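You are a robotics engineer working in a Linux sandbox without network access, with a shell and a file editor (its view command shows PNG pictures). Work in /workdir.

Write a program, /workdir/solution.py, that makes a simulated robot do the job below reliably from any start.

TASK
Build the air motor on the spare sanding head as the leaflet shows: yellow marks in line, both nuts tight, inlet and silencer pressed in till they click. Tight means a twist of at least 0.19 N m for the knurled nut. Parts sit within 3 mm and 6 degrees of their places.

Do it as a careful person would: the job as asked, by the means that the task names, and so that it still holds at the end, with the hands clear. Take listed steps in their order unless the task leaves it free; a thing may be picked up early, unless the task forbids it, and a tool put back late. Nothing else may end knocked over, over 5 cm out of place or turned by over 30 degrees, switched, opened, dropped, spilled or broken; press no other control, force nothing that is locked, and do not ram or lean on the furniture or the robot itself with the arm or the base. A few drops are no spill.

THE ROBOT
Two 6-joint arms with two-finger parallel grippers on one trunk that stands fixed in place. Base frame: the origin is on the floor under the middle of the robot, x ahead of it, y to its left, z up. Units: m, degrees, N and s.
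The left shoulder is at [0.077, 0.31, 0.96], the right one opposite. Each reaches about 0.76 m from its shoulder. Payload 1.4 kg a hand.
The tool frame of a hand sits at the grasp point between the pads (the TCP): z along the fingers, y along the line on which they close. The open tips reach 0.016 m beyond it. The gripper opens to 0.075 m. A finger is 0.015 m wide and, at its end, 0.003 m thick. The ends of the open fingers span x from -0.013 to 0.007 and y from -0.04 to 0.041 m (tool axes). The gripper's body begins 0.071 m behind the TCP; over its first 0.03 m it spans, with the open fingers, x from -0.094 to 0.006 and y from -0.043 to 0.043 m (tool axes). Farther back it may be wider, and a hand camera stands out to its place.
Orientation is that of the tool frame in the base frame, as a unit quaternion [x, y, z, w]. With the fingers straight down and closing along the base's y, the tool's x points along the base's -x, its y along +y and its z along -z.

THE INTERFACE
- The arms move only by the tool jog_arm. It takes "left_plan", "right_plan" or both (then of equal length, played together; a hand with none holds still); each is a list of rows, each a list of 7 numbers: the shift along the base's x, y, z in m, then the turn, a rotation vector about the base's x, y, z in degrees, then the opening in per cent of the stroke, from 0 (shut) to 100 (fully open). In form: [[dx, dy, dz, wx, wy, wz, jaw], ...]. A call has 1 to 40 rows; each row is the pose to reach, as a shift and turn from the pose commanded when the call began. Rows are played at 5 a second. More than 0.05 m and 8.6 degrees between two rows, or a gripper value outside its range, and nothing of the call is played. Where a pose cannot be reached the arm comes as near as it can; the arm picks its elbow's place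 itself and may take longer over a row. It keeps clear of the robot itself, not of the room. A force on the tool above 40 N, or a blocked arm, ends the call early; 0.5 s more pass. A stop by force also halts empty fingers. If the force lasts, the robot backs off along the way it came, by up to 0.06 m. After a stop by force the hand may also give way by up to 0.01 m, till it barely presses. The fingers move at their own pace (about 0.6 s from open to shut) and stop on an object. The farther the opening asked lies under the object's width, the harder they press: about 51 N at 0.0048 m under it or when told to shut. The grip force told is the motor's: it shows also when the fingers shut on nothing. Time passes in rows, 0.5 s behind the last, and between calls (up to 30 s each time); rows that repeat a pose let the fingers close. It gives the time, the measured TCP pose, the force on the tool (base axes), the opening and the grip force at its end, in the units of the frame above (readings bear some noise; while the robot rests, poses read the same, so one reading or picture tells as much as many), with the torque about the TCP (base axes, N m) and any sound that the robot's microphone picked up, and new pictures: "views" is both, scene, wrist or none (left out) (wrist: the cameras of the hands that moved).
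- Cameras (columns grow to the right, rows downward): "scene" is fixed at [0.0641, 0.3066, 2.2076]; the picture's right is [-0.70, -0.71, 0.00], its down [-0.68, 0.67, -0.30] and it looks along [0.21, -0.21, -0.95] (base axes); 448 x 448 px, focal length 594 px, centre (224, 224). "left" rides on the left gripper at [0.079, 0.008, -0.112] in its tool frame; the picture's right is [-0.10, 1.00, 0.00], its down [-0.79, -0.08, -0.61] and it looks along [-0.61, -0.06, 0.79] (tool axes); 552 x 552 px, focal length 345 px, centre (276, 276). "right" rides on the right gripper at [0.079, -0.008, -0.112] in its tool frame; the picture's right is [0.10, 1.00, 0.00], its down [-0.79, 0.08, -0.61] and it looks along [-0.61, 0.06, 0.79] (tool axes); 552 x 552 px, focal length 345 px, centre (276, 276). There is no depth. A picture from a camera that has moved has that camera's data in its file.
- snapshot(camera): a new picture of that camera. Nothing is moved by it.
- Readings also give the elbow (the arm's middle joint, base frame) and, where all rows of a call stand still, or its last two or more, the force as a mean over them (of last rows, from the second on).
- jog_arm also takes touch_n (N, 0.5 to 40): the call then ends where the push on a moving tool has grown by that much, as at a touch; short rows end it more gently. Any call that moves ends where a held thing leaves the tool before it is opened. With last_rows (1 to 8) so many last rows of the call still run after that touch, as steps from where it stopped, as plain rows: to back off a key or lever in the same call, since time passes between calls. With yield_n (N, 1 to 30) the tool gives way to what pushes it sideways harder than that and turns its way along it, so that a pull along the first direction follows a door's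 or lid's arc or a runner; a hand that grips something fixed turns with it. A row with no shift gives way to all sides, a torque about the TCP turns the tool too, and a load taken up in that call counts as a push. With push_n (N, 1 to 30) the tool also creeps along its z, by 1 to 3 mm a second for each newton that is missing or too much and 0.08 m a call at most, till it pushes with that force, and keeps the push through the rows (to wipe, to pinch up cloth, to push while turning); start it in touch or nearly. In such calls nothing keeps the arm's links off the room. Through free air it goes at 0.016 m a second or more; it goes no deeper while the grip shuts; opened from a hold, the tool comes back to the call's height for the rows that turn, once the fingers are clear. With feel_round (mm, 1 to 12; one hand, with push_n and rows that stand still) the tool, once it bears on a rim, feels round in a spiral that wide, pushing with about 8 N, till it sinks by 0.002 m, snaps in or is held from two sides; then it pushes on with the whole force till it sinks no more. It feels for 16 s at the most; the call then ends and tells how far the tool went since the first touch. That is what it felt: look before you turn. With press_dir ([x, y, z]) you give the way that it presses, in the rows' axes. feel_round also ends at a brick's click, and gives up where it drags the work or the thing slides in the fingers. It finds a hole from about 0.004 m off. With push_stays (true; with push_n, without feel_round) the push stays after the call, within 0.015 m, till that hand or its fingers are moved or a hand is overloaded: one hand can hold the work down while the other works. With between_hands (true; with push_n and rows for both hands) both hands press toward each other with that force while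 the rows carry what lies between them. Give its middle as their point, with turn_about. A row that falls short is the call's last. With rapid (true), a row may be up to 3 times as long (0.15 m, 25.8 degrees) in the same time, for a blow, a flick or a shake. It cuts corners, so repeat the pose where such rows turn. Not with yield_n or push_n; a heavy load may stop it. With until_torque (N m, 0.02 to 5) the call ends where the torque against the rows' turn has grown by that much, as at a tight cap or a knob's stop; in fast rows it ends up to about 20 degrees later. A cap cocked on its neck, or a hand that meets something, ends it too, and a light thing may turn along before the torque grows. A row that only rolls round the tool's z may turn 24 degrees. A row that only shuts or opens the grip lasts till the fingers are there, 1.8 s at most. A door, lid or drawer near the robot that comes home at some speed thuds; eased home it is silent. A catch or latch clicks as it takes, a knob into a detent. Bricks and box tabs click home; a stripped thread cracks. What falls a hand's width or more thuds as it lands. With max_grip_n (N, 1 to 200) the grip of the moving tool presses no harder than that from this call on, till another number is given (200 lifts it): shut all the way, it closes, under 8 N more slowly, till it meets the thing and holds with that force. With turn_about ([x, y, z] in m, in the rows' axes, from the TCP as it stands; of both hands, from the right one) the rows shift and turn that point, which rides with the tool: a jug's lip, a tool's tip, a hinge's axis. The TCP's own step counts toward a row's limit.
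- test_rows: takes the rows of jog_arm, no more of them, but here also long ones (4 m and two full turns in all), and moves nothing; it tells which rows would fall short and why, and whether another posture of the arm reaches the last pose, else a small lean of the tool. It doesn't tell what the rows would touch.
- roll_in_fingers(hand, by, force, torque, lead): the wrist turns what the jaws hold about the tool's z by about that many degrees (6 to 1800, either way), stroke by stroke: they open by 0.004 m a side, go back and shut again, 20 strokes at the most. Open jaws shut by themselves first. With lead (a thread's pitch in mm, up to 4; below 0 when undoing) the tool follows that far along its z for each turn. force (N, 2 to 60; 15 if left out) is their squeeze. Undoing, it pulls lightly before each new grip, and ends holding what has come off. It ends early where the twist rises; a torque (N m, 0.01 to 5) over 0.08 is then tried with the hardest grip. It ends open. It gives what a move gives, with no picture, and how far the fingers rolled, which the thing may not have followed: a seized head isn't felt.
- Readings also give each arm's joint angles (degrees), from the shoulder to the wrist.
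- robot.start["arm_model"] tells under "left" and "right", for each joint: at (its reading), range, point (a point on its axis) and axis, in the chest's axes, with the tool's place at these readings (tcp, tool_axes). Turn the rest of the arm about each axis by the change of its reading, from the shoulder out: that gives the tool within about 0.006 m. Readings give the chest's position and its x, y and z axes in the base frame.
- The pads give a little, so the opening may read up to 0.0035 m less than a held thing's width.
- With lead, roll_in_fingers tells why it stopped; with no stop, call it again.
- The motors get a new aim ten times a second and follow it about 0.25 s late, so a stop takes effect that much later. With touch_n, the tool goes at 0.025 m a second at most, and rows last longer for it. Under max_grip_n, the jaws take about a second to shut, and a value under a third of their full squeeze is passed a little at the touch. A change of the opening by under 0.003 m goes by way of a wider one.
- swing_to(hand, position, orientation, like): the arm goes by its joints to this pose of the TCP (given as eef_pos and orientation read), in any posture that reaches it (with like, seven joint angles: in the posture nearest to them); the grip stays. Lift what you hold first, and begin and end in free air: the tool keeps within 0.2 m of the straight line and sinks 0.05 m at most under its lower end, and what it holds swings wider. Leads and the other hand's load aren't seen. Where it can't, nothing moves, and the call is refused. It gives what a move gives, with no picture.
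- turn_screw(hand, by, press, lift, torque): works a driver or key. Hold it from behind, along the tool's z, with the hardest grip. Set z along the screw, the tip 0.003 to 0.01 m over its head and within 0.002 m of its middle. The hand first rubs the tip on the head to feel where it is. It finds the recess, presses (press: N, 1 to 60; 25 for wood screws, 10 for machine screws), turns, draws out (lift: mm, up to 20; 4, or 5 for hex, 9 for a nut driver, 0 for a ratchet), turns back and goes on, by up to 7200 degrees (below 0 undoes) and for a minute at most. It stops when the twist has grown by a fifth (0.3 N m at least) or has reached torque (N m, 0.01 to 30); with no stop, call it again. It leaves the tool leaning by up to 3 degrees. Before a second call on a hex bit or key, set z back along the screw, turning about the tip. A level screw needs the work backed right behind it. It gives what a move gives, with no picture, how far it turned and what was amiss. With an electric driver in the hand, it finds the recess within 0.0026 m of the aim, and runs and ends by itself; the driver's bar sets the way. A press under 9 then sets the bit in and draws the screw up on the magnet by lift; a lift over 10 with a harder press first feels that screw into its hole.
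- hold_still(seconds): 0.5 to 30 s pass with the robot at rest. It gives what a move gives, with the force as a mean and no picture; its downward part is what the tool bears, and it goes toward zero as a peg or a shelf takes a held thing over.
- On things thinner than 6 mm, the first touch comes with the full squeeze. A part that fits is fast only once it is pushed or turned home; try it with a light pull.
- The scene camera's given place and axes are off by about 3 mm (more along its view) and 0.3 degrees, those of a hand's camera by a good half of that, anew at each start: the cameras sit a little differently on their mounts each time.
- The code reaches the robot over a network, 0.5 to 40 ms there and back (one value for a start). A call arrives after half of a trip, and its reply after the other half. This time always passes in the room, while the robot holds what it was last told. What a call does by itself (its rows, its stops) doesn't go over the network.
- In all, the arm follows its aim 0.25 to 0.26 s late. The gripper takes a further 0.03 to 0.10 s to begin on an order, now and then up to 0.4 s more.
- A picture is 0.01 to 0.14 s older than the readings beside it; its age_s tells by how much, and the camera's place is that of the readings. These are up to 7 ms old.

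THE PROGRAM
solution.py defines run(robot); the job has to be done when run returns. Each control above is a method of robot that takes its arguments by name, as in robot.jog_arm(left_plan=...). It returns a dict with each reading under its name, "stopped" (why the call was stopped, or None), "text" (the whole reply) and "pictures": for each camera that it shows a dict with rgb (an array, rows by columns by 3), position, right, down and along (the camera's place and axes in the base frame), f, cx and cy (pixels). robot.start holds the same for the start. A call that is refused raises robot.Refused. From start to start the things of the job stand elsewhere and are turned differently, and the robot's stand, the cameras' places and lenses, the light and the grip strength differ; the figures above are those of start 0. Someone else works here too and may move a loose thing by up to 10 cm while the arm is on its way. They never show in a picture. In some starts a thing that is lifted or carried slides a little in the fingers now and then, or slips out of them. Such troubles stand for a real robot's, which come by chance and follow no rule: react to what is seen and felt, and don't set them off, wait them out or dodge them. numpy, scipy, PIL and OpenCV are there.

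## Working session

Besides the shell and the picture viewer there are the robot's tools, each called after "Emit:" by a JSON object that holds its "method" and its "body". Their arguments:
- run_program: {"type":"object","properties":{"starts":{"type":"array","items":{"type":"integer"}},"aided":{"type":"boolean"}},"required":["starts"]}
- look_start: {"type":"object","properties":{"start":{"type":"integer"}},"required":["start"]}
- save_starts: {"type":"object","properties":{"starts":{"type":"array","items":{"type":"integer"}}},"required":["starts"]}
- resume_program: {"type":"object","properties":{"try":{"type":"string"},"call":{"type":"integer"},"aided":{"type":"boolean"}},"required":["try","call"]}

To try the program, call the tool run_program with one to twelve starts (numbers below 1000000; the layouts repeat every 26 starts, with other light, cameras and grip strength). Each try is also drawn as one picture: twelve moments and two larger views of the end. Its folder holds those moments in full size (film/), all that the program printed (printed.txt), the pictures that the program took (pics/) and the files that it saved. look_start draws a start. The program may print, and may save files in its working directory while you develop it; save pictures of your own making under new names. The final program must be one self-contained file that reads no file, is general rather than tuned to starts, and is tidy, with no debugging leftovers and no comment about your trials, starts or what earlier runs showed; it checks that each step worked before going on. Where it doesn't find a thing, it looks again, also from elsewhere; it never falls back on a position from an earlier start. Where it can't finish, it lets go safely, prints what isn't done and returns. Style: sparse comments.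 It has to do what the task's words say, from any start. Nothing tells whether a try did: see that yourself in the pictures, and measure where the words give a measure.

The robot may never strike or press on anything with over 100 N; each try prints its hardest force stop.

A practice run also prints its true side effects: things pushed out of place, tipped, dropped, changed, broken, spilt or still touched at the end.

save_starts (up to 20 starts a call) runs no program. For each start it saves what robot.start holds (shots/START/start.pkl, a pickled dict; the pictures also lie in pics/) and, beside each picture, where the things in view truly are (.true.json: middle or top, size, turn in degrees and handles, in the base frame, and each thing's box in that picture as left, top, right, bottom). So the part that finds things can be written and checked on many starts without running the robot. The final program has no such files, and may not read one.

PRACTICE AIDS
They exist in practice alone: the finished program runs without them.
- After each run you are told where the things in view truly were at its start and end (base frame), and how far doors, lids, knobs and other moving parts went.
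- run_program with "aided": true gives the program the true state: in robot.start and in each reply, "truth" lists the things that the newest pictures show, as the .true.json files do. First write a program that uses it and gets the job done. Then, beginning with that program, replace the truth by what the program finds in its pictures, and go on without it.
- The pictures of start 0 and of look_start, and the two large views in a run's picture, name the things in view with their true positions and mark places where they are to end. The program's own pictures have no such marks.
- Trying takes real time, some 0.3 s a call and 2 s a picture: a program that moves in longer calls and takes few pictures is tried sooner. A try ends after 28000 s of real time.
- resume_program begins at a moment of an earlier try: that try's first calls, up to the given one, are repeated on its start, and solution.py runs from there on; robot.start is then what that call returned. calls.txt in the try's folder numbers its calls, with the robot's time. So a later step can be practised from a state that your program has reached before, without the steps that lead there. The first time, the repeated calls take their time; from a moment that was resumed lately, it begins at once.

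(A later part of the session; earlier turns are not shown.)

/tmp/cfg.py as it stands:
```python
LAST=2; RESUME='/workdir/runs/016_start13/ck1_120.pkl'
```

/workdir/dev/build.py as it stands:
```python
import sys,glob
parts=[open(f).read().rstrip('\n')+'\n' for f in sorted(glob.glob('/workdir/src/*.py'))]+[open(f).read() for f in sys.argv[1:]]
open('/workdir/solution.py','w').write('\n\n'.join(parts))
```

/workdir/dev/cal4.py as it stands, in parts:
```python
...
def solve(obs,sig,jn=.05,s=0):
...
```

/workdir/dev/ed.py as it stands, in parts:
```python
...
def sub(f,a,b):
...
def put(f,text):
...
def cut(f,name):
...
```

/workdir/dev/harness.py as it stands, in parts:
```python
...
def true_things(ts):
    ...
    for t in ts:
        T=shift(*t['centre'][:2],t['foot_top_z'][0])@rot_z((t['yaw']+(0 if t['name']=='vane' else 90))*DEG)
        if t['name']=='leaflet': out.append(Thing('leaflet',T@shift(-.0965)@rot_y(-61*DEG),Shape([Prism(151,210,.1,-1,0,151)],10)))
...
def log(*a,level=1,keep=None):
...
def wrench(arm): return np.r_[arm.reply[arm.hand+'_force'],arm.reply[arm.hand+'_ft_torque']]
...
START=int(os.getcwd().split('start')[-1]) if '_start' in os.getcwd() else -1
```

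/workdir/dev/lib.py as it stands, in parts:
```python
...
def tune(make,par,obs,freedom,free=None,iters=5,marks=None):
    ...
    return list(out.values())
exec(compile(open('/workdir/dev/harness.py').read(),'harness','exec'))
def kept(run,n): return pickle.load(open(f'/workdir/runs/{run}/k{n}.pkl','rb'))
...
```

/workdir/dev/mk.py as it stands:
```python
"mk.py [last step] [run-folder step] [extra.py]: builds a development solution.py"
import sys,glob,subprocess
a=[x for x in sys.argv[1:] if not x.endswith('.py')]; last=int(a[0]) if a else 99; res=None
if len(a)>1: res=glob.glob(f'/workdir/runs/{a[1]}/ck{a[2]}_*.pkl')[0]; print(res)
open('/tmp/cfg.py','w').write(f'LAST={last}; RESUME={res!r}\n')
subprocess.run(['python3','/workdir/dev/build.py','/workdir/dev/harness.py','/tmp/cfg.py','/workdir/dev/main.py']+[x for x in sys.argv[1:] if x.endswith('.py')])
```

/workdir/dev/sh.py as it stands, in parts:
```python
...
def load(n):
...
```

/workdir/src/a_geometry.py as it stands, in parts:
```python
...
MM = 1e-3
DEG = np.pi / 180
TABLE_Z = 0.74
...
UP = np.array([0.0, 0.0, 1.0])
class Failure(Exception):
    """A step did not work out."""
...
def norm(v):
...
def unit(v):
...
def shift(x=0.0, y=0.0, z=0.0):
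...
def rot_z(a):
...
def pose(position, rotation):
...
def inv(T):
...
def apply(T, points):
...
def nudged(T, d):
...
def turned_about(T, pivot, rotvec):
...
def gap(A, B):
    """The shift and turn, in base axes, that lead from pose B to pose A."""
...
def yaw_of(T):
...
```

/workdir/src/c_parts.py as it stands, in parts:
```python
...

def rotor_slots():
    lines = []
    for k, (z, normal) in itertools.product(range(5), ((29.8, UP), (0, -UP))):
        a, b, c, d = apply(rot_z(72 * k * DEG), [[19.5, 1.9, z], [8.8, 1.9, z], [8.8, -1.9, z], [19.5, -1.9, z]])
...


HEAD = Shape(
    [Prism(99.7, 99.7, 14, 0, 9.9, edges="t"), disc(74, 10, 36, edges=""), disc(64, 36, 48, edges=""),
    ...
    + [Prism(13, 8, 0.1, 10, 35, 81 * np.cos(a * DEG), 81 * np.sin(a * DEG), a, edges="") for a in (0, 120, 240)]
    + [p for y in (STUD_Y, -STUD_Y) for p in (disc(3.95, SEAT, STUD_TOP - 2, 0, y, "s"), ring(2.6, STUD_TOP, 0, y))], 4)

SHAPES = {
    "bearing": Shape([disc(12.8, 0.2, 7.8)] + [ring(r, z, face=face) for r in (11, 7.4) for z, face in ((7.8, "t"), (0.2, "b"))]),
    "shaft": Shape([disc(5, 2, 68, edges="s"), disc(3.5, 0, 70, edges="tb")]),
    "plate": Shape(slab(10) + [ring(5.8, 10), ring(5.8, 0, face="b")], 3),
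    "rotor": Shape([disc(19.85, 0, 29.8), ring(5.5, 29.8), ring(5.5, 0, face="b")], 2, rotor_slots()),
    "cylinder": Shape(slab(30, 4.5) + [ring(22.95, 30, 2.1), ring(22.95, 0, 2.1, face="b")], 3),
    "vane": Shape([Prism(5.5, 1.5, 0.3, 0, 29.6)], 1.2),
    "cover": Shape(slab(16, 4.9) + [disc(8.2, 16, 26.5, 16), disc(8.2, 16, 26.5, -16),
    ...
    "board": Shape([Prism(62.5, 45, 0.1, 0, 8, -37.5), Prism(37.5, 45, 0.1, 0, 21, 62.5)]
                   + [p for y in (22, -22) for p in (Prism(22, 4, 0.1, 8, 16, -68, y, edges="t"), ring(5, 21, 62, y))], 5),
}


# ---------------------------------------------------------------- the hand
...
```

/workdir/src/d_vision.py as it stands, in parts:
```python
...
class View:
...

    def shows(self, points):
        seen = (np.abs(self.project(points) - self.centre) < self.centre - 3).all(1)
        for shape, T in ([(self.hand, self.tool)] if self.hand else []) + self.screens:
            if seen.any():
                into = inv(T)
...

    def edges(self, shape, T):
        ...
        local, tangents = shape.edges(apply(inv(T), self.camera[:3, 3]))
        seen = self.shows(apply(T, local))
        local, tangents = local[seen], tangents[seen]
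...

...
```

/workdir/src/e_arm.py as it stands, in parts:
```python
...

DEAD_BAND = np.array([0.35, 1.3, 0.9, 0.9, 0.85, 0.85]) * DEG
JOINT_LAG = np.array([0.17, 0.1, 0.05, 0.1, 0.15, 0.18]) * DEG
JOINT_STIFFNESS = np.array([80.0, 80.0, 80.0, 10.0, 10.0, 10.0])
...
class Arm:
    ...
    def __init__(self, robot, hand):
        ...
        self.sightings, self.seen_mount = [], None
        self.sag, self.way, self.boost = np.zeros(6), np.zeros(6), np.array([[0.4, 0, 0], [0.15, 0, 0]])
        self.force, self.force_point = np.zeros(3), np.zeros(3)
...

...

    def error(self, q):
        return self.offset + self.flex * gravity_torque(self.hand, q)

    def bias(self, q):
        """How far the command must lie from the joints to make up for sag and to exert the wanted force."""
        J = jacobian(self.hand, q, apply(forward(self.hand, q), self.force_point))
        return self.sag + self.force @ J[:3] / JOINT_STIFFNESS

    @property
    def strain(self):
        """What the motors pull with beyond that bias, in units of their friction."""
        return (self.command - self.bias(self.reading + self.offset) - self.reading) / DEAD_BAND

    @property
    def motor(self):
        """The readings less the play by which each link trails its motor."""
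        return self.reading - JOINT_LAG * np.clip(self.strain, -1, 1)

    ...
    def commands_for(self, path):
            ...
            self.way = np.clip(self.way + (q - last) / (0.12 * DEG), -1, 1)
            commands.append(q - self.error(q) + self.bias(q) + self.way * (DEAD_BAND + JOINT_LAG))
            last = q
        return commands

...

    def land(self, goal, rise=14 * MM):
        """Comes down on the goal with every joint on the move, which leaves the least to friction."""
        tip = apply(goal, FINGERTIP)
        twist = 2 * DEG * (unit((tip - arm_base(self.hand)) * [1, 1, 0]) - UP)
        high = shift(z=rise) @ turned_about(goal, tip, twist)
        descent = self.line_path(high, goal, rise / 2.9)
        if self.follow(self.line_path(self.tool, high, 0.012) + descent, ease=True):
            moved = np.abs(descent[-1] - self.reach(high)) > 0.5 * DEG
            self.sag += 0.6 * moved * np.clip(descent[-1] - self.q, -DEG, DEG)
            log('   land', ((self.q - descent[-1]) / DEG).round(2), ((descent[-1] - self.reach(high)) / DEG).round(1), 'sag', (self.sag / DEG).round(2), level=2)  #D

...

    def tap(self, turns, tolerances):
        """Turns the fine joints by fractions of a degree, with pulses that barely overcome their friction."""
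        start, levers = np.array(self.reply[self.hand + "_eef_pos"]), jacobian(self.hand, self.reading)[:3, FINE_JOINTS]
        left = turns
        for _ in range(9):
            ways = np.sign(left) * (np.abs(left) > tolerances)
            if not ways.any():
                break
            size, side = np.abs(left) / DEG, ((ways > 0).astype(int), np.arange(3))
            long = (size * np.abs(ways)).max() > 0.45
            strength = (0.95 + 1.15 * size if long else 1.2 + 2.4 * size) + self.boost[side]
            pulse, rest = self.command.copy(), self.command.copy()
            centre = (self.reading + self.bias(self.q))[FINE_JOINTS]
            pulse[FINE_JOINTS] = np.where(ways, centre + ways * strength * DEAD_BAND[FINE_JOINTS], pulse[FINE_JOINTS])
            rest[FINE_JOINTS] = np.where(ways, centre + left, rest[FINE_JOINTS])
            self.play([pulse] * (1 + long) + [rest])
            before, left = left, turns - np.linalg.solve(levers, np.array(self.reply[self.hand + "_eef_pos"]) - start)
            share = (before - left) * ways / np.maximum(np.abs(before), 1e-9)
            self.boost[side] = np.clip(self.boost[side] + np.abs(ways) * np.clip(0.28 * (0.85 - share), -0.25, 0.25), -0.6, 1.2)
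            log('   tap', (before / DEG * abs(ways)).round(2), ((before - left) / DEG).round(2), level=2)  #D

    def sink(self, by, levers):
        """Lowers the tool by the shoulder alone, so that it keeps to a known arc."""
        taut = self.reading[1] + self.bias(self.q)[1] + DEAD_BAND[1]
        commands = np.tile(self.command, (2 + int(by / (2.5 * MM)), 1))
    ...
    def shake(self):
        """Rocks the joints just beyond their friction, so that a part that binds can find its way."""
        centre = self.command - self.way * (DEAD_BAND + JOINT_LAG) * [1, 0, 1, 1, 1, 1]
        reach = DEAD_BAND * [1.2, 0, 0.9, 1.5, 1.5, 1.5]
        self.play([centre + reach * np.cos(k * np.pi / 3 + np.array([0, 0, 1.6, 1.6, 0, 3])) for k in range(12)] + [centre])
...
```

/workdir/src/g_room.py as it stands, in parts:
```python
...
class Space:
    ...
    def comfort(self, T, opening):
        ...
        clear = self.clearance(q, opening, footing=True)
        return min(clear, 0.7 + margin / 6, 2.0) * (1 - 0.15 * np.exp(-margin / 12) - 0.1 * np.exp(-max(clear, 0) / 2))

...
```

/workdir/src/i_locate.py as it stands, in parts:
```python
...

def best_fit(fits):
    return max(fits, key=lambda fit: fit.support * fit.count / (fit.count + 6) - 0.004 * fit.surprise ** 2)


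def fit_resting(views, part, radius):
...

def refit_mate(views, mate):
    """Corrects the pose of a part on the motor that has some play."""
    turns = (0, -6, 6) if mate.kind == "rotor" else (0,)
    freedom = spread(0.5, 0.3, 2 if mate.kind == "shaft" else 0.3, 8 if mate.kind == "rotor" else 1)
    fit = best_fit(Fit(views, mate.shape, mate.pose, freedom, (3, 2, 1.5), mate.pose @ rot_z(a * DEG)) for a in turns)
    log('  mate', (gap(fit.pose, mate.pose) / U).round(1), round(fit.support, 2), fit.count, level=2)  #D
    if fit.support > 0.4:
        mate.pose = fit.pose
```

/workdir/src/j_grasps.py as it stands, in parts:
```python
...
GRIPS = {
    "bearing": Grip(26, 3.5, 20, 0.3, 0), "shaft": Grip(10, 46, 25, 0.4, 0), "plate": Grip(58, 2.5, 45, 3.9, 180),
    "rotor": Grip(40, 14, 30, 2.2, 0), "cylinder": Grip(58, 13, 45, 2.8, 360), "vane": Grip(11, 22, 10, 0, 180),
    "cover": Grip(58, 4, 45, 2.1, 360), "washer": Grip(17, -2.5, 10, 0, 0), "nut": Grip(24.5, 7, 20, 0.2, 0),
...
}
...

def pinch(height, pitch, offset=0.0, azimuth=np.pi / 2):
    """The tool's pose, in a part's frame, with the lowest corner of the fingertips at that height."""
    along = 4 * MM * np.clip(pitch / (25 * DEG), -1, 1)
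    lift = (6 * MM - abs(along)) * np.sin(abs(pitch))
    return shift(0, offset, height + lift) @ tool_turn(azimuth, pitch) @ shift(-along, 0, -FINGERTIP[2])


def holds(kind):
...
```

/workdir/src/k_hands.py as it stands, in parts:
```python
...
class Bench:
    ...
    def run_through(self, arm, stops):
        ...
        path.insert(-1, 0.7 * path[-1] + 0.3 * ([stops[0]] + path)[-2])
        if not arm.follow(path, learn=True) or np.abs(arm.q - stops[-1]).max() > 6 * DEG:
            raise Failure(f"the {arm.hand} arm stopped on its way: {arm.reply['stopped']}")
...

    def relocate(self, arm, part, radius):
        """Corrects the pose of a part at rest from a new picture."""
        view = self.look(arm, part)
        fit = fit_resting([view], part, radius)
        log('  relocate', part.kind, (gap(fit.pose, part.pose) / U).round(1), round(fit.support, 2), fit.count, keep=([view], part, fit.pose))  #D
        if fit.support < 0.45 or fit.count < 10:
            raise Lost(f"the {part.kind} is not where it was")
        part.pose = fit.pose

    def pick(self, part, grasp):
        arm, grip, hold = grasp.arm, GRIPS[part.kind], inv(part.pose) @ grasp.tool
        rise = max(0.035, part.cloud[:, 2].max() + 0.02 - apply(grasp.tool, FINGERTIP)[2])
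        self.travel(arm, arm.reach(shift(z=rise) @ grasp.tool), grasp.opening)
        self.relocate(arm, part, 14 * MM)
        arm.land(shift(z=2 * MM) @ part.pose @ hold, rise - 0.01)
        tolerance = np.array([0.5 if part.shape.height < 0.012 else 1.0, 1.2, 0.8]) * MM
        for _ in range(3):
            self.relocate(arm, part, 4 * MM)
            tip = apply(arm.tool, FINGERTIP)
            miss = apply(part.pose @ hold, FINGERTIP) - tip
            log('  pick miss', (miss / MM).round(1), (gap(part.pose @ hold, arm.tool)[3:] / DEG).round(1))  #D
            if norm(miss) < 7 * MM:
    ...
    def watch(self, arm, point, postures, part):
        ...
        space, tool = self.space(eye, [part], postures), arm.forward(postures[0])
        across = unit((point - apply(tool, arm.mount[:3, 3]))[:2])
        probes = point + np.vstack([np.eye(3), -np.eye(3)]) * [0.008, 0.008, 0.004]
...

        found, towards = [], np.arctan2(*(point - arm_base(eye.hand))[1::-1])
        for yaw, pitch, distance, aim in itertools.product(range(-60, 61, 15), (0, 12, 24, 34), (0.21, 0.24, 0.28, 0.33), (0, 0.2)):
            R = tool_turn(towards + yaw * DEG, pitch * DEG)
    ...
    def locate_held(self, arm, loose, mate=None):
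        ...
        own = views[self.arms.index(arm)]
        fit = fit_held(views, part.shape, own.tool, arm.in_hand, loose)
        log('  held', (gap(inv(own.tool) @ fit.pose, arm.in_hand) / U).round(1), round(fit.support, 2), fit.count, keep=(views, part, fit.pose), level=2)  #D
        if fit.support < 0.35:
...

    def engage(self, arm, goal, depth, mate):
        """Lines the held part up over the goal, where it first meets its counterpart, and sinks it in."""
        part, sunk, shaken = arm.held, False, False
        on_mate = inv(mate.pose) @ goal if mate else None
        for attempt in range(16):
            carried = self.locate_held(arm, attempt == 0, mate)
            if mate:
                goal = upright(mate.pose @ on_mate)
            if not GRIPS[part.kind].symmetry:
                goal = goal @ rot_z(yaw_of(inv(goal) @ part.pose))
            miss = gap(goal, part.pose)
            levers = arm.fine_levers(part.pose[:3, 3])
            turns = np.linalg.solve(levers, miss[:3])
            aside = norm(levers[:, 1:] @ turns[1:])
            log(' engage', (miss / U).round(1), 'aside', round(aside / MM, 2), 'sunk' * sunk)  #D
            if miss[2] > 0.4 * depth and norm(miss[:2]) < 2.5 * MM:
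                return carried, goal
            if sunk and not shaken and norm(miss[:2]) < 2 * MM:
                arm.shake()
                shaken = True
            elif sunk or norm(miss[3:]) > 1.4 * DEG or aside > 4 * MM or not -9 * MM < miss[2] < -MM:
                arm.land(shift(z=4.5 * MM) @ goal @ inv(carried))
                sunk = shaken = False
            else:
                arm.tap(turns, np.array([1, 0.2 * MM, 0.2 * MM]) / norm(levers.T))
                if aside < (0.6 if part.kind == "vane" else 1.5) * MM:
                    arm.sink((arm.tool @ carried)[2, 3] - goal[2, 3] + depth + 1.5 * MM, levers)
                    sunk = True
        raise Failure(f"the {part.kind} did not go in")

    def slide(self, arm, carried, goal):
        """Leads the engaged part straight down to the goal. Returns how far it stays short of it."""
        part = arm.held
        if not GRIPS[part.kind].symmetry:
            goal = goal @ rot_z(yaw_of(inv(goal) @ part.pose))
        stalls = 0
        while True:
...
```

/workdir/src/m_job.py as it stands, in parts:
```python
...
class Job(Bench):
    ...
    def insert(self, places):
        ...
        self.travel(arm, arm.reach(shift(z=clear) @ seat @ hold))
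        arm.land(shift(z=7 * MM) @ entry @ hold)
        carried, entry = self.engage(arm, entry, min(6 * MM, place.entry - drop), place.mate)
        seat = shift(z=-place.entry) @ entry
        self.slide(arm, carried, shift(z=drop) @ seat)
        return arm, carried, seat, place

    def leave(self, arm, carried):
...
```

View /workdir/view/a.png

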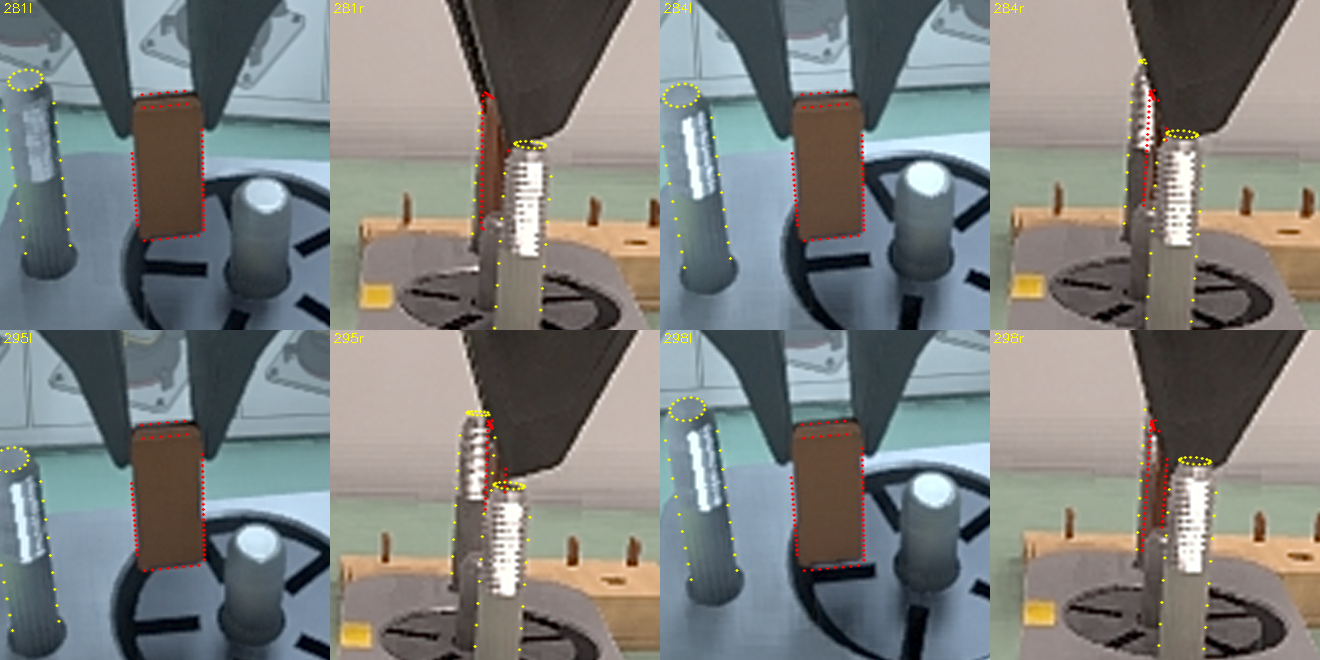

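```bash
cd /workdir/dev && python3 - <<'E'
from ed import *
sub('e','''DEAD_BAND = np.array([0.35, 1.3, 0.9, 0.9, 0.85, 0.85]) * DEG
''','''# How far a command can lead a joint before friction yields: unloaded, and more for each N m.
FRICTION = np.array([0.32, 0.28, 0.3, 0.83, 0.85, 0.95]) * DEG
LOAD_FRICTION = np.array([0.133, 0.133, 0.133, 0.25, 0.25, 0.25]) * DEG
SAG = np.array([0, 0.029, 0.025, 0.1, 0.5, 0]) * DEG
''')
sub('e',"self.sag, self.way, self.boost = np.zeros(6), np.zeros(6), np.array([[0.4, 0, 0], [0.15, 0, 0]])","self.way, self.boost = np.zeros(6), np.zeros((2, 3))")
cut('e','bias')
put('e','''
    def error(self, q):
        return self.offset + self.flex * (gravity_torque(self.hand, q) - self.effort(q))

    def effort(self, q):
        """The joint torques that exert the wanted force."""
        if not self.force.any():
            return np.zeros(6)
        return self.force @ jacobian(self.hand, q, apply(forward(self.hand, q), self.force_point))[:3]

    def bias(self, q):
        """How far the command must lie from the joints to make up for sag and to exert the wanted force."""
        return self.effort(q) / JOINT_STIFFNESS - SAG * gravity_torque(self.hand, q)

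    def band(self, q):
        return FRICTION + LOAD_FRICTION * np.abs(gravity_torque(self.hand, q) - self.effort(q))
''')
sub('e',"        return (self.command - self.bias(self.reading + self.offset) - self.reading) / DEAD_BAND","        q = self.reading + self.offset\n        return (self.command - self.bias(q) - self.reading) / self.band(q)")
sub('e',"self.way * (DEAD_BAND + JOINT_LAG))\n            last","self.way * (self.band(q) + JOINT_LAG))\n            last")
put('e','''
    def follow(self, path, ease=False, **options):
        """Runs along the postures. With ease, the motors let off at the end and friction holds the arm."""
        begin, commands = self.q, self.commands_for(path)
        first_way = np.clip((path[0] - begin) / (0.12 * DEG), -1, 1)
        taut = self.reading + self.bias(begin) + 0.8 * first_way * self.band(begin)
        slack = commands[-1] - self.way * (self.band(path[-1]) + JOINT_LAG) * [0.3, 1, 1, 1, 1, 1]
        return self.play([taut] + commands + commands[-1:] + [slack] * ease, **options)
''')
put('e','''
    def land(self, goal, rise=14 * MM):
        """Comes down on the goal with every joint on the move, which leaves the least to friction."""
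        tip = apply(goal, FINGERTIP)
        twist = 2 * DEG * (unit((tip - arm_base(self.hand)) * [1, 1, 0]) - UP)
        high = shift(z=rise) @ turned_about(goal, tip, twist)
        self.follow(self.line_path(self.tool, high, 0.012) + self.line_path(high, goal, min(rise / 2.9, 8 * MM)), ease=True)
        log('   land', ((self.q - self.reach(goal)) / DEG).round(2), (gap(self.tool, goal)[:3] / MM).round(1), 'q3', round(self.q[2] / DEG), level=2)  #D
''')
put('e','''
    def tap(self, turns, tolerances):
        """Turns the fine joints by fractions of a degree, with pulses that barely overcome their friction."""
        start, levers = np.array(self.reply[self.hand + "_eef_pos"]), jacobian(self.hand, self.reading)[:3, FINE_JOINTS]
        left = turns
        for _ in range(8):
            ways, size = np.sign(left) * (np.abs(left) > tolerances), np.abs(left)
            if not ways.any():
                break
            side, long = ((ways > 0).astype(int), np.arange(3)), (size * np.abs(ways)).max() > 0.45 * DEG
            onset = [1.2, 1, 1] + 0.4 * self.boost[side] if long else [1.7, 1.2, 1.2] + self.boost[side]
            strength = onset * self.band(self.q)[FINE_JOINTS] + size * (0.95 if long else 2.1)
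            pulse, rest, elbow = self.command.copy(), self.command.copy(), self.reading[2]
            centre = (self.reading + self.bias(self.q))[FINE_JOINTS]
            pulse[FINE_JOINTS], rest[FINE_JOINTS] = centre + ways * strength, centre + ways * size
            self.play([pulse] * (1 + long) + [rest])
            before, left = left, turns - np.linalg.solve(levers, np.array(self.reply[self.hand + "_eef_pos"]) - start)
            if abs(self.reading[2] - elbow) < 0.15 * DEG:
                share = (before - left) * ways / np.maximum(size, 1e-9)
                self.boost[side] = np.clip(self.boost[side] + np.abs(ways) * np.clip(0.22 * (0.85 - share), -0.2, 0.2), -0.5, 0.7)
            log('   tap', (before / DEG * abs(ways)).round(2), ((before - left) / DEG).round(2), level=2)  #D
        self.way[FINE_JOINTS] = 0
''')
sub('e',"taut = self.reading[1] + self.bias(self.q)[1] + DEAD_BAND[1]","taut = (self.reading + self.bias(self.q) + self.band(self.q))[1]")
sub('e',"self.way * (DEAD_BAND + JOINT_LAG) * [1, 0, 1, 1, 1, 1]\n        reach = DEAD_BAND *","self.way * (self.band(self.q) + JOINT_LAG) * [1, 0, 1, 1, 1, 1]\n        reach = self.band(self.q) *")
sub('h',"arm.follow(path, learn=True)","arm.follow(path)")
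sub('k',"arm.follow(path, learn=True)","arm.follow(path)")
sub('g',"        return min(clear, 0.7 + margin / 6, 2.0) * (1","        steady = np.interp(q[2] / DEG, (35, 50, 62, 75), (0.55, 0.75, 0.93, 1))\n        return steady * min(clear, 0.7 + margin / 6, 2.0) * (1")
put('j','''
def pinch(height, pitch, offset=0.0, azimuth=np.pi / 2):
    """The tool's pose, in a part's frame, with the lowest corner of the fingertips at that height."""
    along = (4 if height < 8 * MM else -1.5) * MM * np.clip(pitch / (25 * DEG), -1, 1)
    lift = 6 * MM * np.sin(abs(pitch)) - along * np.sin(pitch)
    return shift(0, offset, height + lift) @ tool_turn(azimuth, pitch) @ shift(-along, 0, -FINGERTIP[2])
''')
sub('j','"vane": Grip(11, 22,','"vane": Grip(11, 19,'); sub('j','Grip(10, 46,','Grip(10, 44,'); sub('j','Grip(40, 14,','Grip(40, 10,'); sub('j','Grip(58, 13,','Grip(58, 10,')
sub('c','''def rotor_slots():
    lines = []
    for k, (z, normal) in itertools.product(range(5), ((29.8, UP), (0, -UP))):''','''def rotor_slots(z, normal):
    lines = []
    for k in range(5):''')
sub('c','2, rotor_slots()),','2, rotor_slots(29.8, UP) + rotor_slots(0, -UP)),')
sub('c','''ring(5, 21, 62, y))], 5),
}
''','''ring(5, 21, 62, y))], 5),
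}
ROTOR_TOP = Shape([ring(19.85, 29.8), ring(5.5, 29.8)], 1.2, rotor_slots(29.8, UP))
''')
sub('dev/harness.py',"t['name']=='vane'","t['name'] in('vane','rotor')")
put('i','''
def best_fit(fits):
    return max(fits, key=lambda fit: (fit.support - 0.4) * fit.count - 0.3 * fit.surprise ** 2)
''')
put('i','''
def fit_resting(views, part, radius, holder=None):
    """A part that rests near its last known pose, on the table or in a holder."""
    wide, angular = radius > 8 * MM, part.kind not in ROUND
    if holder:
        fit = fit_resting(views, holder, radius)
        if fit.support > 0.4:
            guess = fit.pose @ inv(holder.pose) @ part.pose
            start = search(views, part.shape, guess, 4 * MM, 0.4 * MM)[0]
            seat, fit = fit.pose, best_fit(Fit(views, part.shape, guess, spread(1.5, 0.2, 2, 4 * angular), start=T) for T in (start, guess))
            fit.holder_pose = seat
            return fit
    found = [search(views, part.shape, shift(z=z * MM) @ part.pose @ rot_z(a * DEG), radius, max(0.5 * MM, radius / 16))
             for z in ((-4, 0, 4) if wide else (0,)) for a in ((-4, 0, 4) if wide and angular else (0,))]
    starts = [T for T, _ in sorted(found, key=lambda f: -f[1])[:3]] + [part.pose]
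    freedom = spread(radius / MM / 2, 2.5 if wide else 1.5, 0.5, 4 * angular)
    fit = best_fit(Fit(views, part.shape, part.pose, freedom, (4, 3, 2, 1.5), start) for start in starts)
    fit.holder_pose = None
    return fit
''')
sub('c','ROTOR_TOP =','ROUND = ("bearing", "shaft", "washer", "nut", "inlet", "silencer")\nROTOR_TOP =')
put('i','''
def fit_held(views, shape, own, in_hand, loose):
    """A part between the fingers of the hand that took the own view; if loose, it may have slid and swung in them."""
    guess = own.tool @ in_hand
    scale = np.array([3, 0.8, 3, 1.5, 4, 1.5] if loose else [0.8, 0.5, 0.8, 1, 2, 1]) * np.repeat([MM, DEG], 3)
    R, lever = own.tool[:3, :3], guess[:3, 3] - apply(own.tool, FINGERTIP * 0.8)
    freedom = np.block([[R, np.cross(R.T, lever).T], [np.zeros((3, 3)), R]]) * scale
    fit = Fit(views, shape, guess, freedom, (5, 4, 3, 2, 1.5) if loose else (3, 2, 1.5))
    if loose:
        sight = unit(fit.pose[:3, 3] - own.camera[:3, 3])
        fit = best_fit([fit] + [Fit(views, shape, guess, freedom, start=shift(*(d * MM * sight)) @ fit.pose) for d in (-8, -4, 4, 8)])
    if loose and fit.support < 0.65:
        moves = [np.array([x, 0, z, 0, a, 0]) for x, z, a in itertools.product((-1.3, 0, 1.3), repeat=3)]
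        fit = best_fit([fit] + [Fit(views, shape, guess, freedom, (5, 3, 2, 1.5), nudged(guess, freedom @ m)) for m in moves])
    return fit
''')
put('i','''
def refit_mate(views, mate):
    """Corrects the pose of a part on the motor that has some play."""
    rotor = mate.kind == "rotor"
    freedom = spread(0.5, 0.3, 2 if mate.kind == "shaft" else 0.3, 15 if rotor else 1)
    fit = best_fit(Fit(views, ROTOR_TOP if rotor else mate.shape, mate.pose, freedom, (3, 2, 1.5), mate.pose @ rot_z(a * DEG))
                   for a in (range(-32, 33, 8) if rotor else (0,)))
    log('  mate', (gap(fit.pose, mate.pose) / U).round(1), round(fit.support, 2), fit.count, level=2)  #D
    if fit.support > 0.45 and fit.count > 20:
        mate.pose = fit.pose
''')
put('k','''
    def relocate(self, arm, part, radius):
        """Corrects the pose of a part at rest from a new picture."""
        view, holder = self.look(arm, part), self.holder(part)
        fit = fit_resting([view], part, radius, holder)
        log('  relocate', part.kind, (gap(fit.pose, part.pose) / U).round(1), round(fit.support, 2), fit.count, keep=([view], part, fit.pose), level=2)  #D
        if fit.support < 0.45 or fit.count < 10:
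            raise Lost(f"the {part.kind} is not where it was")
        if fit.holder_pose is not None:
            for thing in [t for t in self.things if self.holder(t) is holder] + [holder]:
                thing.pose = fit.holder_pose @ inv(holder.pose) @ thing.pose
        part.pose = fit.pose

    def holder(self, part):
        """The block or board that a part rests on, if any."""
        for thing in self.things:
            if thing.kind in ("block", "board") and thing is not part and part.pose[2, 3] > thing.pose[2, 3] + 3 * MM:
                if thing.shape.distance(apply(inv(thing.pose), [part.pose[:3, 3]]))[0] < 4 * MM:
                    return thing
        return None
''')
sub('d','''    def shows(self, points):
        seen = (np.abs(self.project(points) - self.centre) < self.centre - 3).all(1)
        for shape, T in ([(self.hand, self.tool)] if self.hand else []) + self.screens:
            if seen.any():''','''    def shows(self, points, of=None):
        seen = (np.abs(self.project(points) - self.centre) < self.centre - 3).all(1)
        for shape, T in ([(self.hand, self.tool)] if self.hand else []) + self.screens:
            if seen.any() and shape is not of:''')
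sub('d','seen = self.shows(apply(T, local))','seen = self.shows(apply(T, local), shape)')
s=open('/workdir/src/k_hands.py').read()
a=s.index('        across = unit((point'); b=s.index('        found, towards')
s=s[:a]+'''        sight = unit(point - apply(tool, arm.mount[:3, 3]))
        screens = [(hand_shape(GRIPS[part.kind].width * MM), inv(tool)), (STUDS, inv(self.head))]
        screens += [(t.shape, inv(t.pose)) for t in self.things if t.built and t.cloud[:, 2].max() > point[2] + 4 * MM]

        def merit(camera):
            ray, distance = unit(point - camera[:3, 3]), norm(point - camera[:3, 3])
            across = unit(np.cross(UP, ray))
            probes = point + MM * np.array([a * across + z * UP for a in (-10, -5, 0, 5, 10) for z in (2, 9, 16)])
            hidden = np.any([shape.hides(apply(into, camera[:3, 3]), apply(into, probes), 0) for shape, into in screens], axis=0)
            backed = STUDS.hides(apply(inv(self.head), point + ray), apply(inv(self.head), probes), 0)
            return (1.5 * min(norm(np.cross(ray, sight)), 0.85) - 1.5 * hidden.mean() - 0.4 * backed.mean()
                    - 0.9 * abs(ray[2] + 0.6) - 3 * distance - 2 * norm(ray - camera[:3, 2]) ** 2)

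'''+s[b:]
s=s.replace('itertools.product(range(-60, 61, 15), (0, 12, 24, 34)','itertools.product(range(-60, 61, 12), (-8, 4, 14, 24, 34)')
s=s.replace('''        fit = fit_held(views, part.shape, own.tool, arm.in_hand, loose)
''','''        fit = fit_held(views, part.shape, own, arm.in_hand, loose)
        if not loose and (fit.support < 0.6 or fit.surprise > 1.5):
            fit = fit_held(views, part.shape, own, arm.in_hand, True)
''')
open('/workdir/src/k_hands.py','w').write(s)
sub('c','''HEAD = Shape(''','''STUDS = Shape([p for y in (STUD_Y, -STUD_Y) for p in (disc(3.95, SEAT, STUD_TOP - 2, 0, y, "s"), ring(2.6, STUD_TOP, 0, y))])
HEAD = Shape(''')
sub('c','''    + [p for y in (STUD_Y, -STUD_Y) for p in (disc(3.95, SEAT, STUD_TOP - 2, 0, y, "s"), ring(2.6, STUD_TOP, 0, y))], 4)''','''    + STUDS.prisms, 4)''')
put('k','''
    def engage(self, arm, goal, depth, mate):
        """Lines the held part up over the goal, where it first meets its counterpart, and sinks it in."""
        part, sunk, shaken, height = arm.held, False, False, 6 * MM
        on_mate = inv(mate.pose) @ goal if mate else None
        for attempt in range(20):
            carried = self.locate_held(arm, attempt == 0, mate)
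            if mate:
                goal = upright(mate.pose @ on_mate)
            if not GRIPS[part.kind].symmetry:
                goal = goal @ rot_z(yaw_of(inv(goal) @ part.pose))
            miss = gap(goal, part.pose)
            levers = arm.fine_levers(part.pose[:3, 3])
            turns = np.linalg.solve(levers, miss[:3])
            aside = norm(levers[:, 1:] @ turns[1:])
            log(' engage', (miss / U).round(1), 'aside', round(aside / MM, 2), 'sunk' * sunk)  #D
            if miss[2] > 0.4 * depth and norm(miss[:2]) < (8 if part.kind == "rotor" else 2.5) * MM:
                return carried, goal
            if sunk and not shaken and norm(miss[:2]) < 2 * MM and miss[2] > -MM:
                arm.sink(4 * MM, levers)
                arm.shake()
                shaken = True
            elif norm(miss[3:]) > 1.5 * DEG or aside > 4.5 * MM or not -14 * MM < miss[2] < -MM:
                height = np.clip(height + 0.5 * (6 * MM + miss[2]) * (not sunk), 4 * MM, 12 * MM)
                arm.land(shift(z=height) @ goal @ inv(carried))
                sunk = shaken = False
            elif miss[2] < -5.5 * MM:
                turns[0] *= 1 + 3.5 * MM / miss[2]
                arm.tap(turns, np.array([1.2, 0.3, 0.3]) * MM / norm(levers.T))
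            else:
                arm.tap(turns * [0, 1, 1], np.array([3, 0.2, 0.2]) * MM / norm(levers.T))
                sunk = aside < (0.6 if part.kind == "vane" else 1.3) * MM
                if sunk:
                    arm.sink((arm.tool @ carried)[2, 3] - goal[2, 3] + depth + 2 * MM, levers)
        raise Failure(f"the {part.kind} did not go in")
''')
sub('k',"'sunk' * sunk","'sunk' * int(sunk)")
sub('m','''        seat = shift(z=-place.entry) @ entry
''','''        seat = shift(z=-place.entry) @ entry
        if part.kind == "rotor":
            seat[:3, 3] = place.pose[:3, 3]
''')
sub('m',"shift(z=7 * MM) @ entry @ hold","shift(z=9 * MM) @ entry @ hold")
open('harness.py','a').write('''
def extra(arm): return [l for l in arm.reply['text'].split('\\n') if not l.startswith(('left_','right_','chest','time')) and 'joints allow' not in l]
def nut_test(J,arm,carried,seat):
    part=arm.held; hold=inv(carried); stud=upright(seat); sp=J.space(arm)
    ok=[a for a in range(-150,151,5) if sp.comfort(stud@rot_z(a*DEG)@hold,.034)>.5]; log('range',ok); a0,a1=min(max(ok),70),max(min(ok),-70); now=0; total=0
    def arc(a,b): return [arm.reach(stud@rot_z(x*DEG)@hold) for x in np.linspace(a,b,2+int(abs(a-b)/7.5))[1:]]
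    for k in range(30):
        arm.force=-3*UP*(k<4); arm.follow(arc(now,a1)); total+=now-a1
        log('stroke',k,total,'strain',arm.strain.round(1),'Mz',wrench(arm)[5],'z',((arm.tool@carried)[2,3]-TABLE_Z).round(4),arm.width,extra(arm)); st=abs(arm.strain[5])
        arm.force=0*UP; arm.relax(); arm.grip(.034); arm.follow(arc(a1,a0),ease=True); now=a0
        f=J.inspect(part,J.at(0,np.sign((inv(J.head)@stud)[1,3])*36,138),.015); stud[2,3]=f.pose[2,3]
        J.sq=getattr(J,'sq',20)*(1.4 if st>2.2 else 1)
        if J.sq>150: break
        arm.grip(0,J.sq)
    J.sq=20; J.leave(arm,carried); part.built=True
def press_test(J,arm,carried,seat):
    part=arm.held; q=arm.q; r=arm.reading
    for F in (5,10,15,20,25,30):
        arm.force=-F*UP; arm.force_point=carried[:3,3]; arm.play([r+arm.bias(q)]*3)
        log('press',F,wrench(arm),(gap(arm.tool@carried,seat)/U).round(1),((arm.reading-r)/DEG).round(1),extra(arm))
        if 'click' in arm.reply['text']: break
    arm.force=0*UP; arm.play([r]); J.leave(arm,carried); J.inspect(part,seat,.012); part.built=True
''')
E
cat > x1.py <<'E'
_steps=Job.steps
def steps(self):
    if START in(7,20): return [lambda:self.nut(-36)]
    if START in(9,21): return [lambda:self.stack('cover',0,70,81,(1,10,20)),lambda:self.fitting('silencer',16),lambda:self.fitting('inlet',-16)]
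    return _steps(self)
Job.steps=steps
E
python3 mk.py 19 x1.py; cat > t.py <<'E'
from lib import *
obs=[]
for f in glob.glob('/workdir/runs/01[46]*/k*.pkl'):
    views,kind,T0,T,ih,H=pickle.load(open(f,'rb'))
    if len(views)==2 and not('start15' in f): obs.append((kind,views,T))
def get(k,n=14):
    o=[[v,T] for kk,v,T in obs if kk==k and Fit(v,SHAPES[k],T,spread(1,1,1,1)).support>.68]; print(k,len(o)); return o[::1+len(o)//n]
fr=spread(3,3,2,2)
tune(lambda r,rt,h,rb,zb:Shape([disc(r,2,68,edges='s'),disc(rt,10,h,edges='t'),disc(rb,zb,3,edges='b')]),dict(r=5,rt=3.5,h=70,rb=4.8,zb=.5),get('shaft'),fr,['r','rt','rb','zb'])
tune(lambda r,a,b,h:Shape([disc(r,.2,h),ring(a,h),ring(b,h)]),dict(r=12.8,a=11,b=7.4,h=7.8),get('bearing'),fr)
tune(lambda w,h:Shape([Prism(w,1.4,.3,0,h)],1.2),dict(w=5.5,h=29.6),get('vane'),fr)
E
python3 t.py
```

```text
shaft 30
{'r': 4.79, 'rt': 3.78, 'h': 70.0, 'rb': 3.59, 'zb': -0.45} support [0.76 0.9 ]
bearing 22
{'r': 12.89, 'a': 10.83, 'b': 7.43, 'h': 7.84} support [0.69 0.73]
vane 13
{'w': 5.36, 'h': 31.99} support [0.68 0.79]
```

```bash
cd /workdir/dev && python3 - <<'E'
from ed import *
sub('c','disc(5, 2, 68, edges="s"), disc(3.5, 0, 70','disc(4.8, 2, 68, edges="s"), disc(3.7, 0, 70')
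sub('c','disc(12.8, 0.2, 7.8)] + [ring(r, z, face=face) for r in (11, 7.4)','disc(12.85, 0.2, 7.8)] + [ring(r, z, face=face) for r in (10.85, 7.4)')
sub('c','Prism(5.5, 1.5, 0.3, 0, 29.6)','Prism(5.3, 1.45, 0.3, 0, 29.8)')
E
python3 mk.py 19 x1.py
```

```text
(no output)
```

Emit:
{"method": "run_program", "body": {"starts": [0,15,19,20,21], "aided": true}}

```text
start 0: the program ran to its end; ended at 213 s after 212 calls; force stops 0; side effects: am bearing1 is still touched; picture: runs/020_start0/film.png
truly, at the start (base frame, m): ball bearing middle [0.325, 0.25, 0.744], turned 60.0 degrees; ball bearing middle [0.341, -0.276, 0.744], turned 29.0 degrees; motor shaft middle [0.584, 0.328, 0.781], turned -85.0 degrees; end plate middle [0.417, 0.172, 0.745], turned -73.0 degrees; end plate middle [0.344, -0.154, 0.745], turned 108.0 degrees; rotor middle [0.323, 0.118, 0.755], turned 43.0 degrees; motor cylinder middle [0.311, 0.011, 0.755], turned 138.0 degrees; vane middle [0.476, 0.368, 0.761], turned -85.0 degrees; vane middle [0.508, 0.371, 0.761], turned -85.0 degrees; vane middle [0.54, 0.373, 0.761], turned -85.0 degrees; vane middle [0.572, 0.376, 0.761], turned -85.0 degrees; vane middle [0.603, 0.379, 0.761], turned -85.0 degrees; motor cover middle [0.349, -0.378, 0.754], turned -173.0 degrees; washer middle [0.456, -0.304, 0.757], turned -86.0 degrees; washer middle [0.459, -0.348, 0.757], turned -86.0 degrees; knurled nut middle [0.514, -0.471, 0.749], turned 106.0 degrees
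truly, at the end (base frame, m): ball bearing middle [0.325, 0.25, 0.744], turned 60.0 degrees; ball bearing middle [0.492, 0.005, 0.814], turned 31.0 degrees; motor shaft middle [0.584, 0.328, 0.781], turned -85.0 degrees; end plate middle [0.417, 0.172, 0.745], turned -73.0 degrees; end plate middle [0.344, -0.154, 0.745], turned 108.0 degrees; rotor middle [0.323, 0.118, 0.755], turned 43.0 degrees; motor cylinder middle [0.311, 0.011, 0.755], turned 138.0 degrees; motor cover middle [0.349, -0.378, 0.754], turned -173.0 degrees; knurled nut middle [0.514, -0.471, 0.749], turned 106.0 degrees; knurled nut middle [0.554, -0.205, 0.749], turned 27.0 degrees; air inlet middle [0.614, -0.196, 0.762], turned 46.0 degrees; silencer middle [0.64, -0.389, 0.764], turned -16.0 degrees; vane block middle [0.542, 0.352, 0.754], turned -85.0 degrees; leaflet middle [0.752, -0.075, 0.873], turned -93.0 degrees; parts board middle [0.526, -0.321, 0.75], turned -86.0 degrees
step 0 212     carried, entry = self.engage(arm, entry, min(6 * MM, place.entry - drop), place.mate)
                     ~~~~~~~~~~~^^^^^^^^^^^^^^^^^^^^^^^^^^^^^^^^^^^^^^^^^^^^^^^^^^^^^^^^^
  File "solution.py", line 1545, in engage
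    raise Failure(f"the {part.kind} did not go in")
sol.Failure: the bearing did not go in

real 122 cpu 12

start 15: the program ran to its end; ended at 351 s after 280 calls; force stops 0; side effects: am vane3 is still touched; picture: runs/020_start15/film.png
truly, at the start (base frame, m): ball bearing middle [0.44, 0.323, 0.744], turned -78.0 degrees; ball bearing middle [0.389, -0.302, 0.744], turned -44.0 degrees; motor shaft middle [0.626, 0.251, 0.781], turned -100.0 degrees; end plate middle [0.529, 0.136, 0.745], turned -86.0 degrees; end plate middle [0.506, -0.254, 0.745], turned -163.0 degrees; rotor middle [0.289, 0.087, 0.755], turned -82.0 degrees; motor cylinder middle [0.392, 0.231, 0.755], turned 106.0 degrees; vane middle [0.532, 0.317, 0.761], turned -100.0 degrees; vane middle [0.564, 0.311, 0.761], turned -100.0 degrees; vane middle [0.595, 0.306, 0.761], turned -100.0 degrees; vane middle [0.627, 0.301, 0.761], turned -100.0 degrees; vane middle [0.658, 0.296, 0.761], turned -100.0 degrees; motor cover middle [0.332, -0.1, 0.754], turned -41.0 degrees; washer middle [0.464, -0.339, 0.757], turned -94.0 degrees; washer middle [0.461, -0.382, 0.757], turned -94.0 degrees; knurled nut middle [0.375, -0.229, 0.749], turned -125.0 degrees
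truly, at the end (base frame, m): ball bearing middle [0.389, -0.302, 0.744], turned -44.0 degrees; motor shaft middle [0.49, -0.052, 0.833], turned -109.0 degrees; end plate middle [0.529, 0.136, 0.745], turned -86.0 degrees; end plate middle [0.49, -0.051, 0.815], turned -90.0 degrees; rotor middle [0.49, -0.052, 0.835], turned -75.0 degrees; motor cylinder middle [0.49, -0.052, 0.835], turned -90.0 degrees; vane middle [0.532, 0.317, 0.761], turned -100.0 degrees; vane middle [0.563, 0.311, 0.761], turned -100.0 degrees; vane middle [0.595, 0.306, 0.761], turned -100.0 degrees; vane middle [0.42, 0.198, 0.794], turned -44.0 degrees; vane middle [0.658, 0.296, 0.761], turned -100.0 degrees; motor cover middle [0.332, -0.1, 0.754], turned -41.0 degrees; washer middle [0.464, -0.339, 0.757], turned -94.0 degrees; washer middle [0.461, -0.382, 0.757], turned -94.0 degrees; knurled nut middle [0.375, -0.229, 0.749], turned -125.0 degrees; knurled nut middle [0.368, -0.425, 0.749], turned 63.0 degrees
step 5 280     self.run_through(arm, self.space(arm, postures=[self.other(arm).q]).route(arm.q, rest, arm.width, 1.5))
                          ~~~~~~~~~~~~~~~~~~~~~~~~~~~~~~~~~~~~~~~~~~~~~~~~~~~^^^^^^^^^^^^^^^^^^^^^^^^^^^^^
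  File "solution.py", line 1081, in route
    raise Failure(f"no free way for the {self.arm.hand} arm")
sol.Failure: no free way for the right arm

real 224 cpu 16

start 19: the program ran to its end; ended at 87 s after 70 calls; force stops 0; side effects: none; picture: runs/020_start19/film.png
truly, at the start (base frame, m): ball bearing middle [0.28, 0.054, 0.744], turned 28.0 degrees; ball bearing middle [0.313, -0.105, 0.744], turned 102.0 degrees; motor shaft middle [0.555, 0.36, 0.781], turned -94.0 degrees; end plate middle [0.344, 0.225, 0.745], turned 43.0 degrees; end plate middle [0.379, -0.139, 0.745], turned -86.0 degrees; rotor middle [0.429, 0.494, 0.755], turned -82.0 degrees; motor cylinder middle [0.35, 0.426, 0.755], turned 179.0 degrees; vane middle [0.455, 0.417, 0.761], turned -94.0 degrees; vane middle [0.487, 0.414, 0.761], turned -94.0 degrees; vane middle [0.519, 0.412, 0.761], turned -94.0 degrees; vane middle [0.551, 0.41, 0.761], turned -94.0 degrees; vane middle [0.583, 0.407, 0.761], turned -94.0 degrees; motor cover middle [0.495, -0.15, 0.754], turned 25.0 degrees; washer middle [0.307, -0.305, 0.757], turned -85.0 degrees; washer middle [0.311, -0.349, 0.757], turned -85.0 degrees; knurled nut middle [0.261, -0.118, 0.749], turned 43.0 degrees
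truly, at the end (base frame, m): ball bearing middle [0.293, -0.037, 0.744], turned 25.0 degrees; ball bearing middle [0.313, -0.105, 0.744], turned 102.0 degrees; motor shaft middle [0.555, 0.36, 0.781], turned -94.0 degrees; end plate middle [0.344, 0.225, 0.745], turned 43.0 degrees; end plate middle [0.379, -0.139, 0.745], turned -86.0 degrees; motor cylinder middle [0.35, 0.426, 0.755], turned 179.0 degrees; motor cover middle [0.495, -0.15, 0.754], turned 25.0 degrees; washer middle [0.307, -0.305, 0.757], turned -85.0 degrees; washer middle [0.311, -0.349, 0.757], turned -85.0 degrees; knurled nut middle [0.261, -0.118, 0.749], turned 43.0 degrees; knurled nut middle [0.554, -0.304, 0.749], turned 174.0 degrees; air inlet middle [0.541, -0.374, 0.762], turned 140.0 degrees; silencer middle [0.635, -0.255, 0.764], turned -147.0 degrees; parts board middle [0.377, -0.322, 0.75], turned -85.0 degrees; vane block middle [0.517, 0.39, 0.754], turned -94.0 degrees; leaflet middle [0.712, 0.085, 0.873], turned -95.0 degrees
step 0 70     self.relocate(arm, part, 14 * MM)
    ~~~~~~~~~~~~~^^^^^^^^^^^^^^^^^^^^
  File "solution.py", line 1407, in relocate
    raise Lost(f"the {part.kind} is not where it was")
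sol.Lost: the bearing is not where it was

real 4 cpu 7

start 20: the program ran to its end; ended at 86 s after 70 calls; force stops 0; side effects: none; picture: runs/020_start20/film.png
truly, at the start (base frame, m): ball bearing middle [0.297, -0.103, 0.744], turned 64.0 degrees; ball bearing middle [0.299, -0.011, 0.744], turned 40.0 degrees; motor shaft middle [0.568, 0.246, 0.781], turned -86.0 degrees; end plate middle [0.308, 0.243, 0.745], turned -12.0 degrees; end plate middle [0.292, -0.404, 0.745], turned 18.0 degrees; rotor middle [0.331, 0.097, 0.755], turned 108.0 degrees; motor cylinder middle [0.468, 0.108, 0.755], turned -158.0 degrees; vane middle [0.461, 0.287, 0.761], turned -86.0 degrees; vane middle [0.493, 0.29, 0.761], turned -86.0 degrees; vane middle [0.525, 0.292, 0.761], turned -86.0 degrees; vane middle [0.557, 0.295, 0.761], turned -86.0 degrees; vane middle [0.589, 0.297, 0.761], turned -86.0 degrees; motor cover middle [0.509, -0.303, 0.754], turned -90.0 degrees; washer middle [0.447, -0.402, 0.757], turned -94.0 degrees; washer middle [0.444, -0.446, 0.757], turned -94.0 degrees; knurled nut middle [0.275, -0.292, 0.749], turned 141.0 degrees
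truly, at the end (base frame, m): ball bearing middle [0.297, -0.103, 0.744], turned 64.0 degrees; ball bearing middle [0.299, -0.011, 0.744], turned 40.0 degrees; motor shaft middle [0.568, 0.246, 0.781], turned -86.0 degrees; end plate middle [0.308, 0.243, 0.745], turned -12.0 degrees; end plate middle [0.292, -0.404, 0.745], turned 18.0 degrees; rotor middle [0.331, 0.097, 0.755], turned 108.0 degrees; motor cylinder middle [0.468, 0.108, 0.755], turned -158.0 degrees; vane middle [0.557, 0.295, 0.761], turned -86.0 degrees; motor cover middle [0.509, -0.303, 0.754], turned -90.0 degrees; washer middle [0.447, -0.402, 0.757], turned -94.0 degrees; washer middle [0.444, -0.446, 0.757], turned -94.0 degrees; knurled nut middle [0.275, -0.292, 0.749], turned 141.0 degrees; knurled nut middle [0.251, -0.472, 0.749], turned -46.0 degrees; air inlet middle [0.429, -0.232, 0.762], turned -104.0 degrees; silencer middle [0.435, -0.545, 0.764], turned -168.0 degrees; parts board middle [0.513, -0.429, 0.75], turned -94.0 degrees
step 0 70     self.relocate(arm, part, 14 * MM)
    ~~~~~~~~~~~~~^^^^^^^^^^^^^^^^^^^^
  File "solution.py", line 1407, in relocate
    raise Lost(f"the {part.kind} is not where it was")
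sol.Lost: the nut is not where it was

real 2 cpu 6

start 21: the program ran to its end; ended at 246 s after 226 calls; force stops 0; side effects: none; picture: runs/020_start21/film.png
truly, at the start (base frame, m): ball bearing middle [0.306, -0.127, 0.744], turned -98.0 degrees; ball bearing middle [0.514, -0.233, 0.744], turned 149.0 degrees; motor shaft middle [0.605, 0.229, 0.781], turned -82.0 degrees; end plate middle [0.742, 0.222, 0.745], turned -78.0 degrees; end plate middle [0.36, -0.294, 0.745], turned -129.0 degrees; rotor middle [0.369, 0.247, 0.755], turned 56.0 degrees; motor cylinder middle [0.426, 0.104, 0.755], turned -92.0 degrees; vane middle [0.495, 0.263, 0.761], turned -82.0 degrees; vane middle [0.527, 0.267, 0.761], turned -82.0 degrees; vane middle [0.558, 0.272, 0.761], turned -82.0 degrees; vane middle [0.59, 0.276, 0.761], turned -82.0 degrees; vane middle [0.622, 0.281, 0.761], turned -82.0 degrees; motor cover middle [0.607, -0.254, 0.754], turned 133.0 degrees; washer middle [0.537, -0.36, 0.757], turned -101.0 degrees; washer middle [0.529, -0.403, 0.757], turned -101.0 degrees; knurled nut middle [0.412, -0.436, 0.749], turned -102.0 degrees
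truly, at the end (base frame, m): ball bearing middle [0.306, -0.127, 0.744], turned -98.0 degrees; ball bearing middle [0.514, -0.233, 0.744], turned 149.0 degrees; motor shaft middle [0.605, 0.229, 0.781], turned -82.0 degrees; end plate middle [0.742, 0.222, 0.745], turned -78.0 degrees; end plate middle [0.36, -0.294, 0.745], turned -129.0 degrees; rotor middle [0.369, 0.247, 0.755], turned 56.0 degrees; motor cylinder middle [0.426, 0.104, 0.755], turned -92.0 degrees; vane middle [0.59, 0.276, 0.761], turned -82.0 degrees; vane middle [0.622, 0.281, 0.761], turned -82.0 degrees; motor cover middle [0.49, -0.102, 0.824], turned -90.0 degrees; washer middle [0.537, -0.36, 0.757], turned -101.0 degrees; washer middle [0.529, -0.403, 0.757], turned -101.0 degrees; knurled nut middle [0.412, -0.436, 0.749], turned -102.0 degrees; knurled nut middle [0.398, -0.565, 0.749], turned 107.0 degrees; air inlet middle [0.474, -0.101, 0.849], turned 130.0 degrees; silencer middle [0.507, -0.102, 0.851], turned -89.0 degrees
real 152 cpu 13
```

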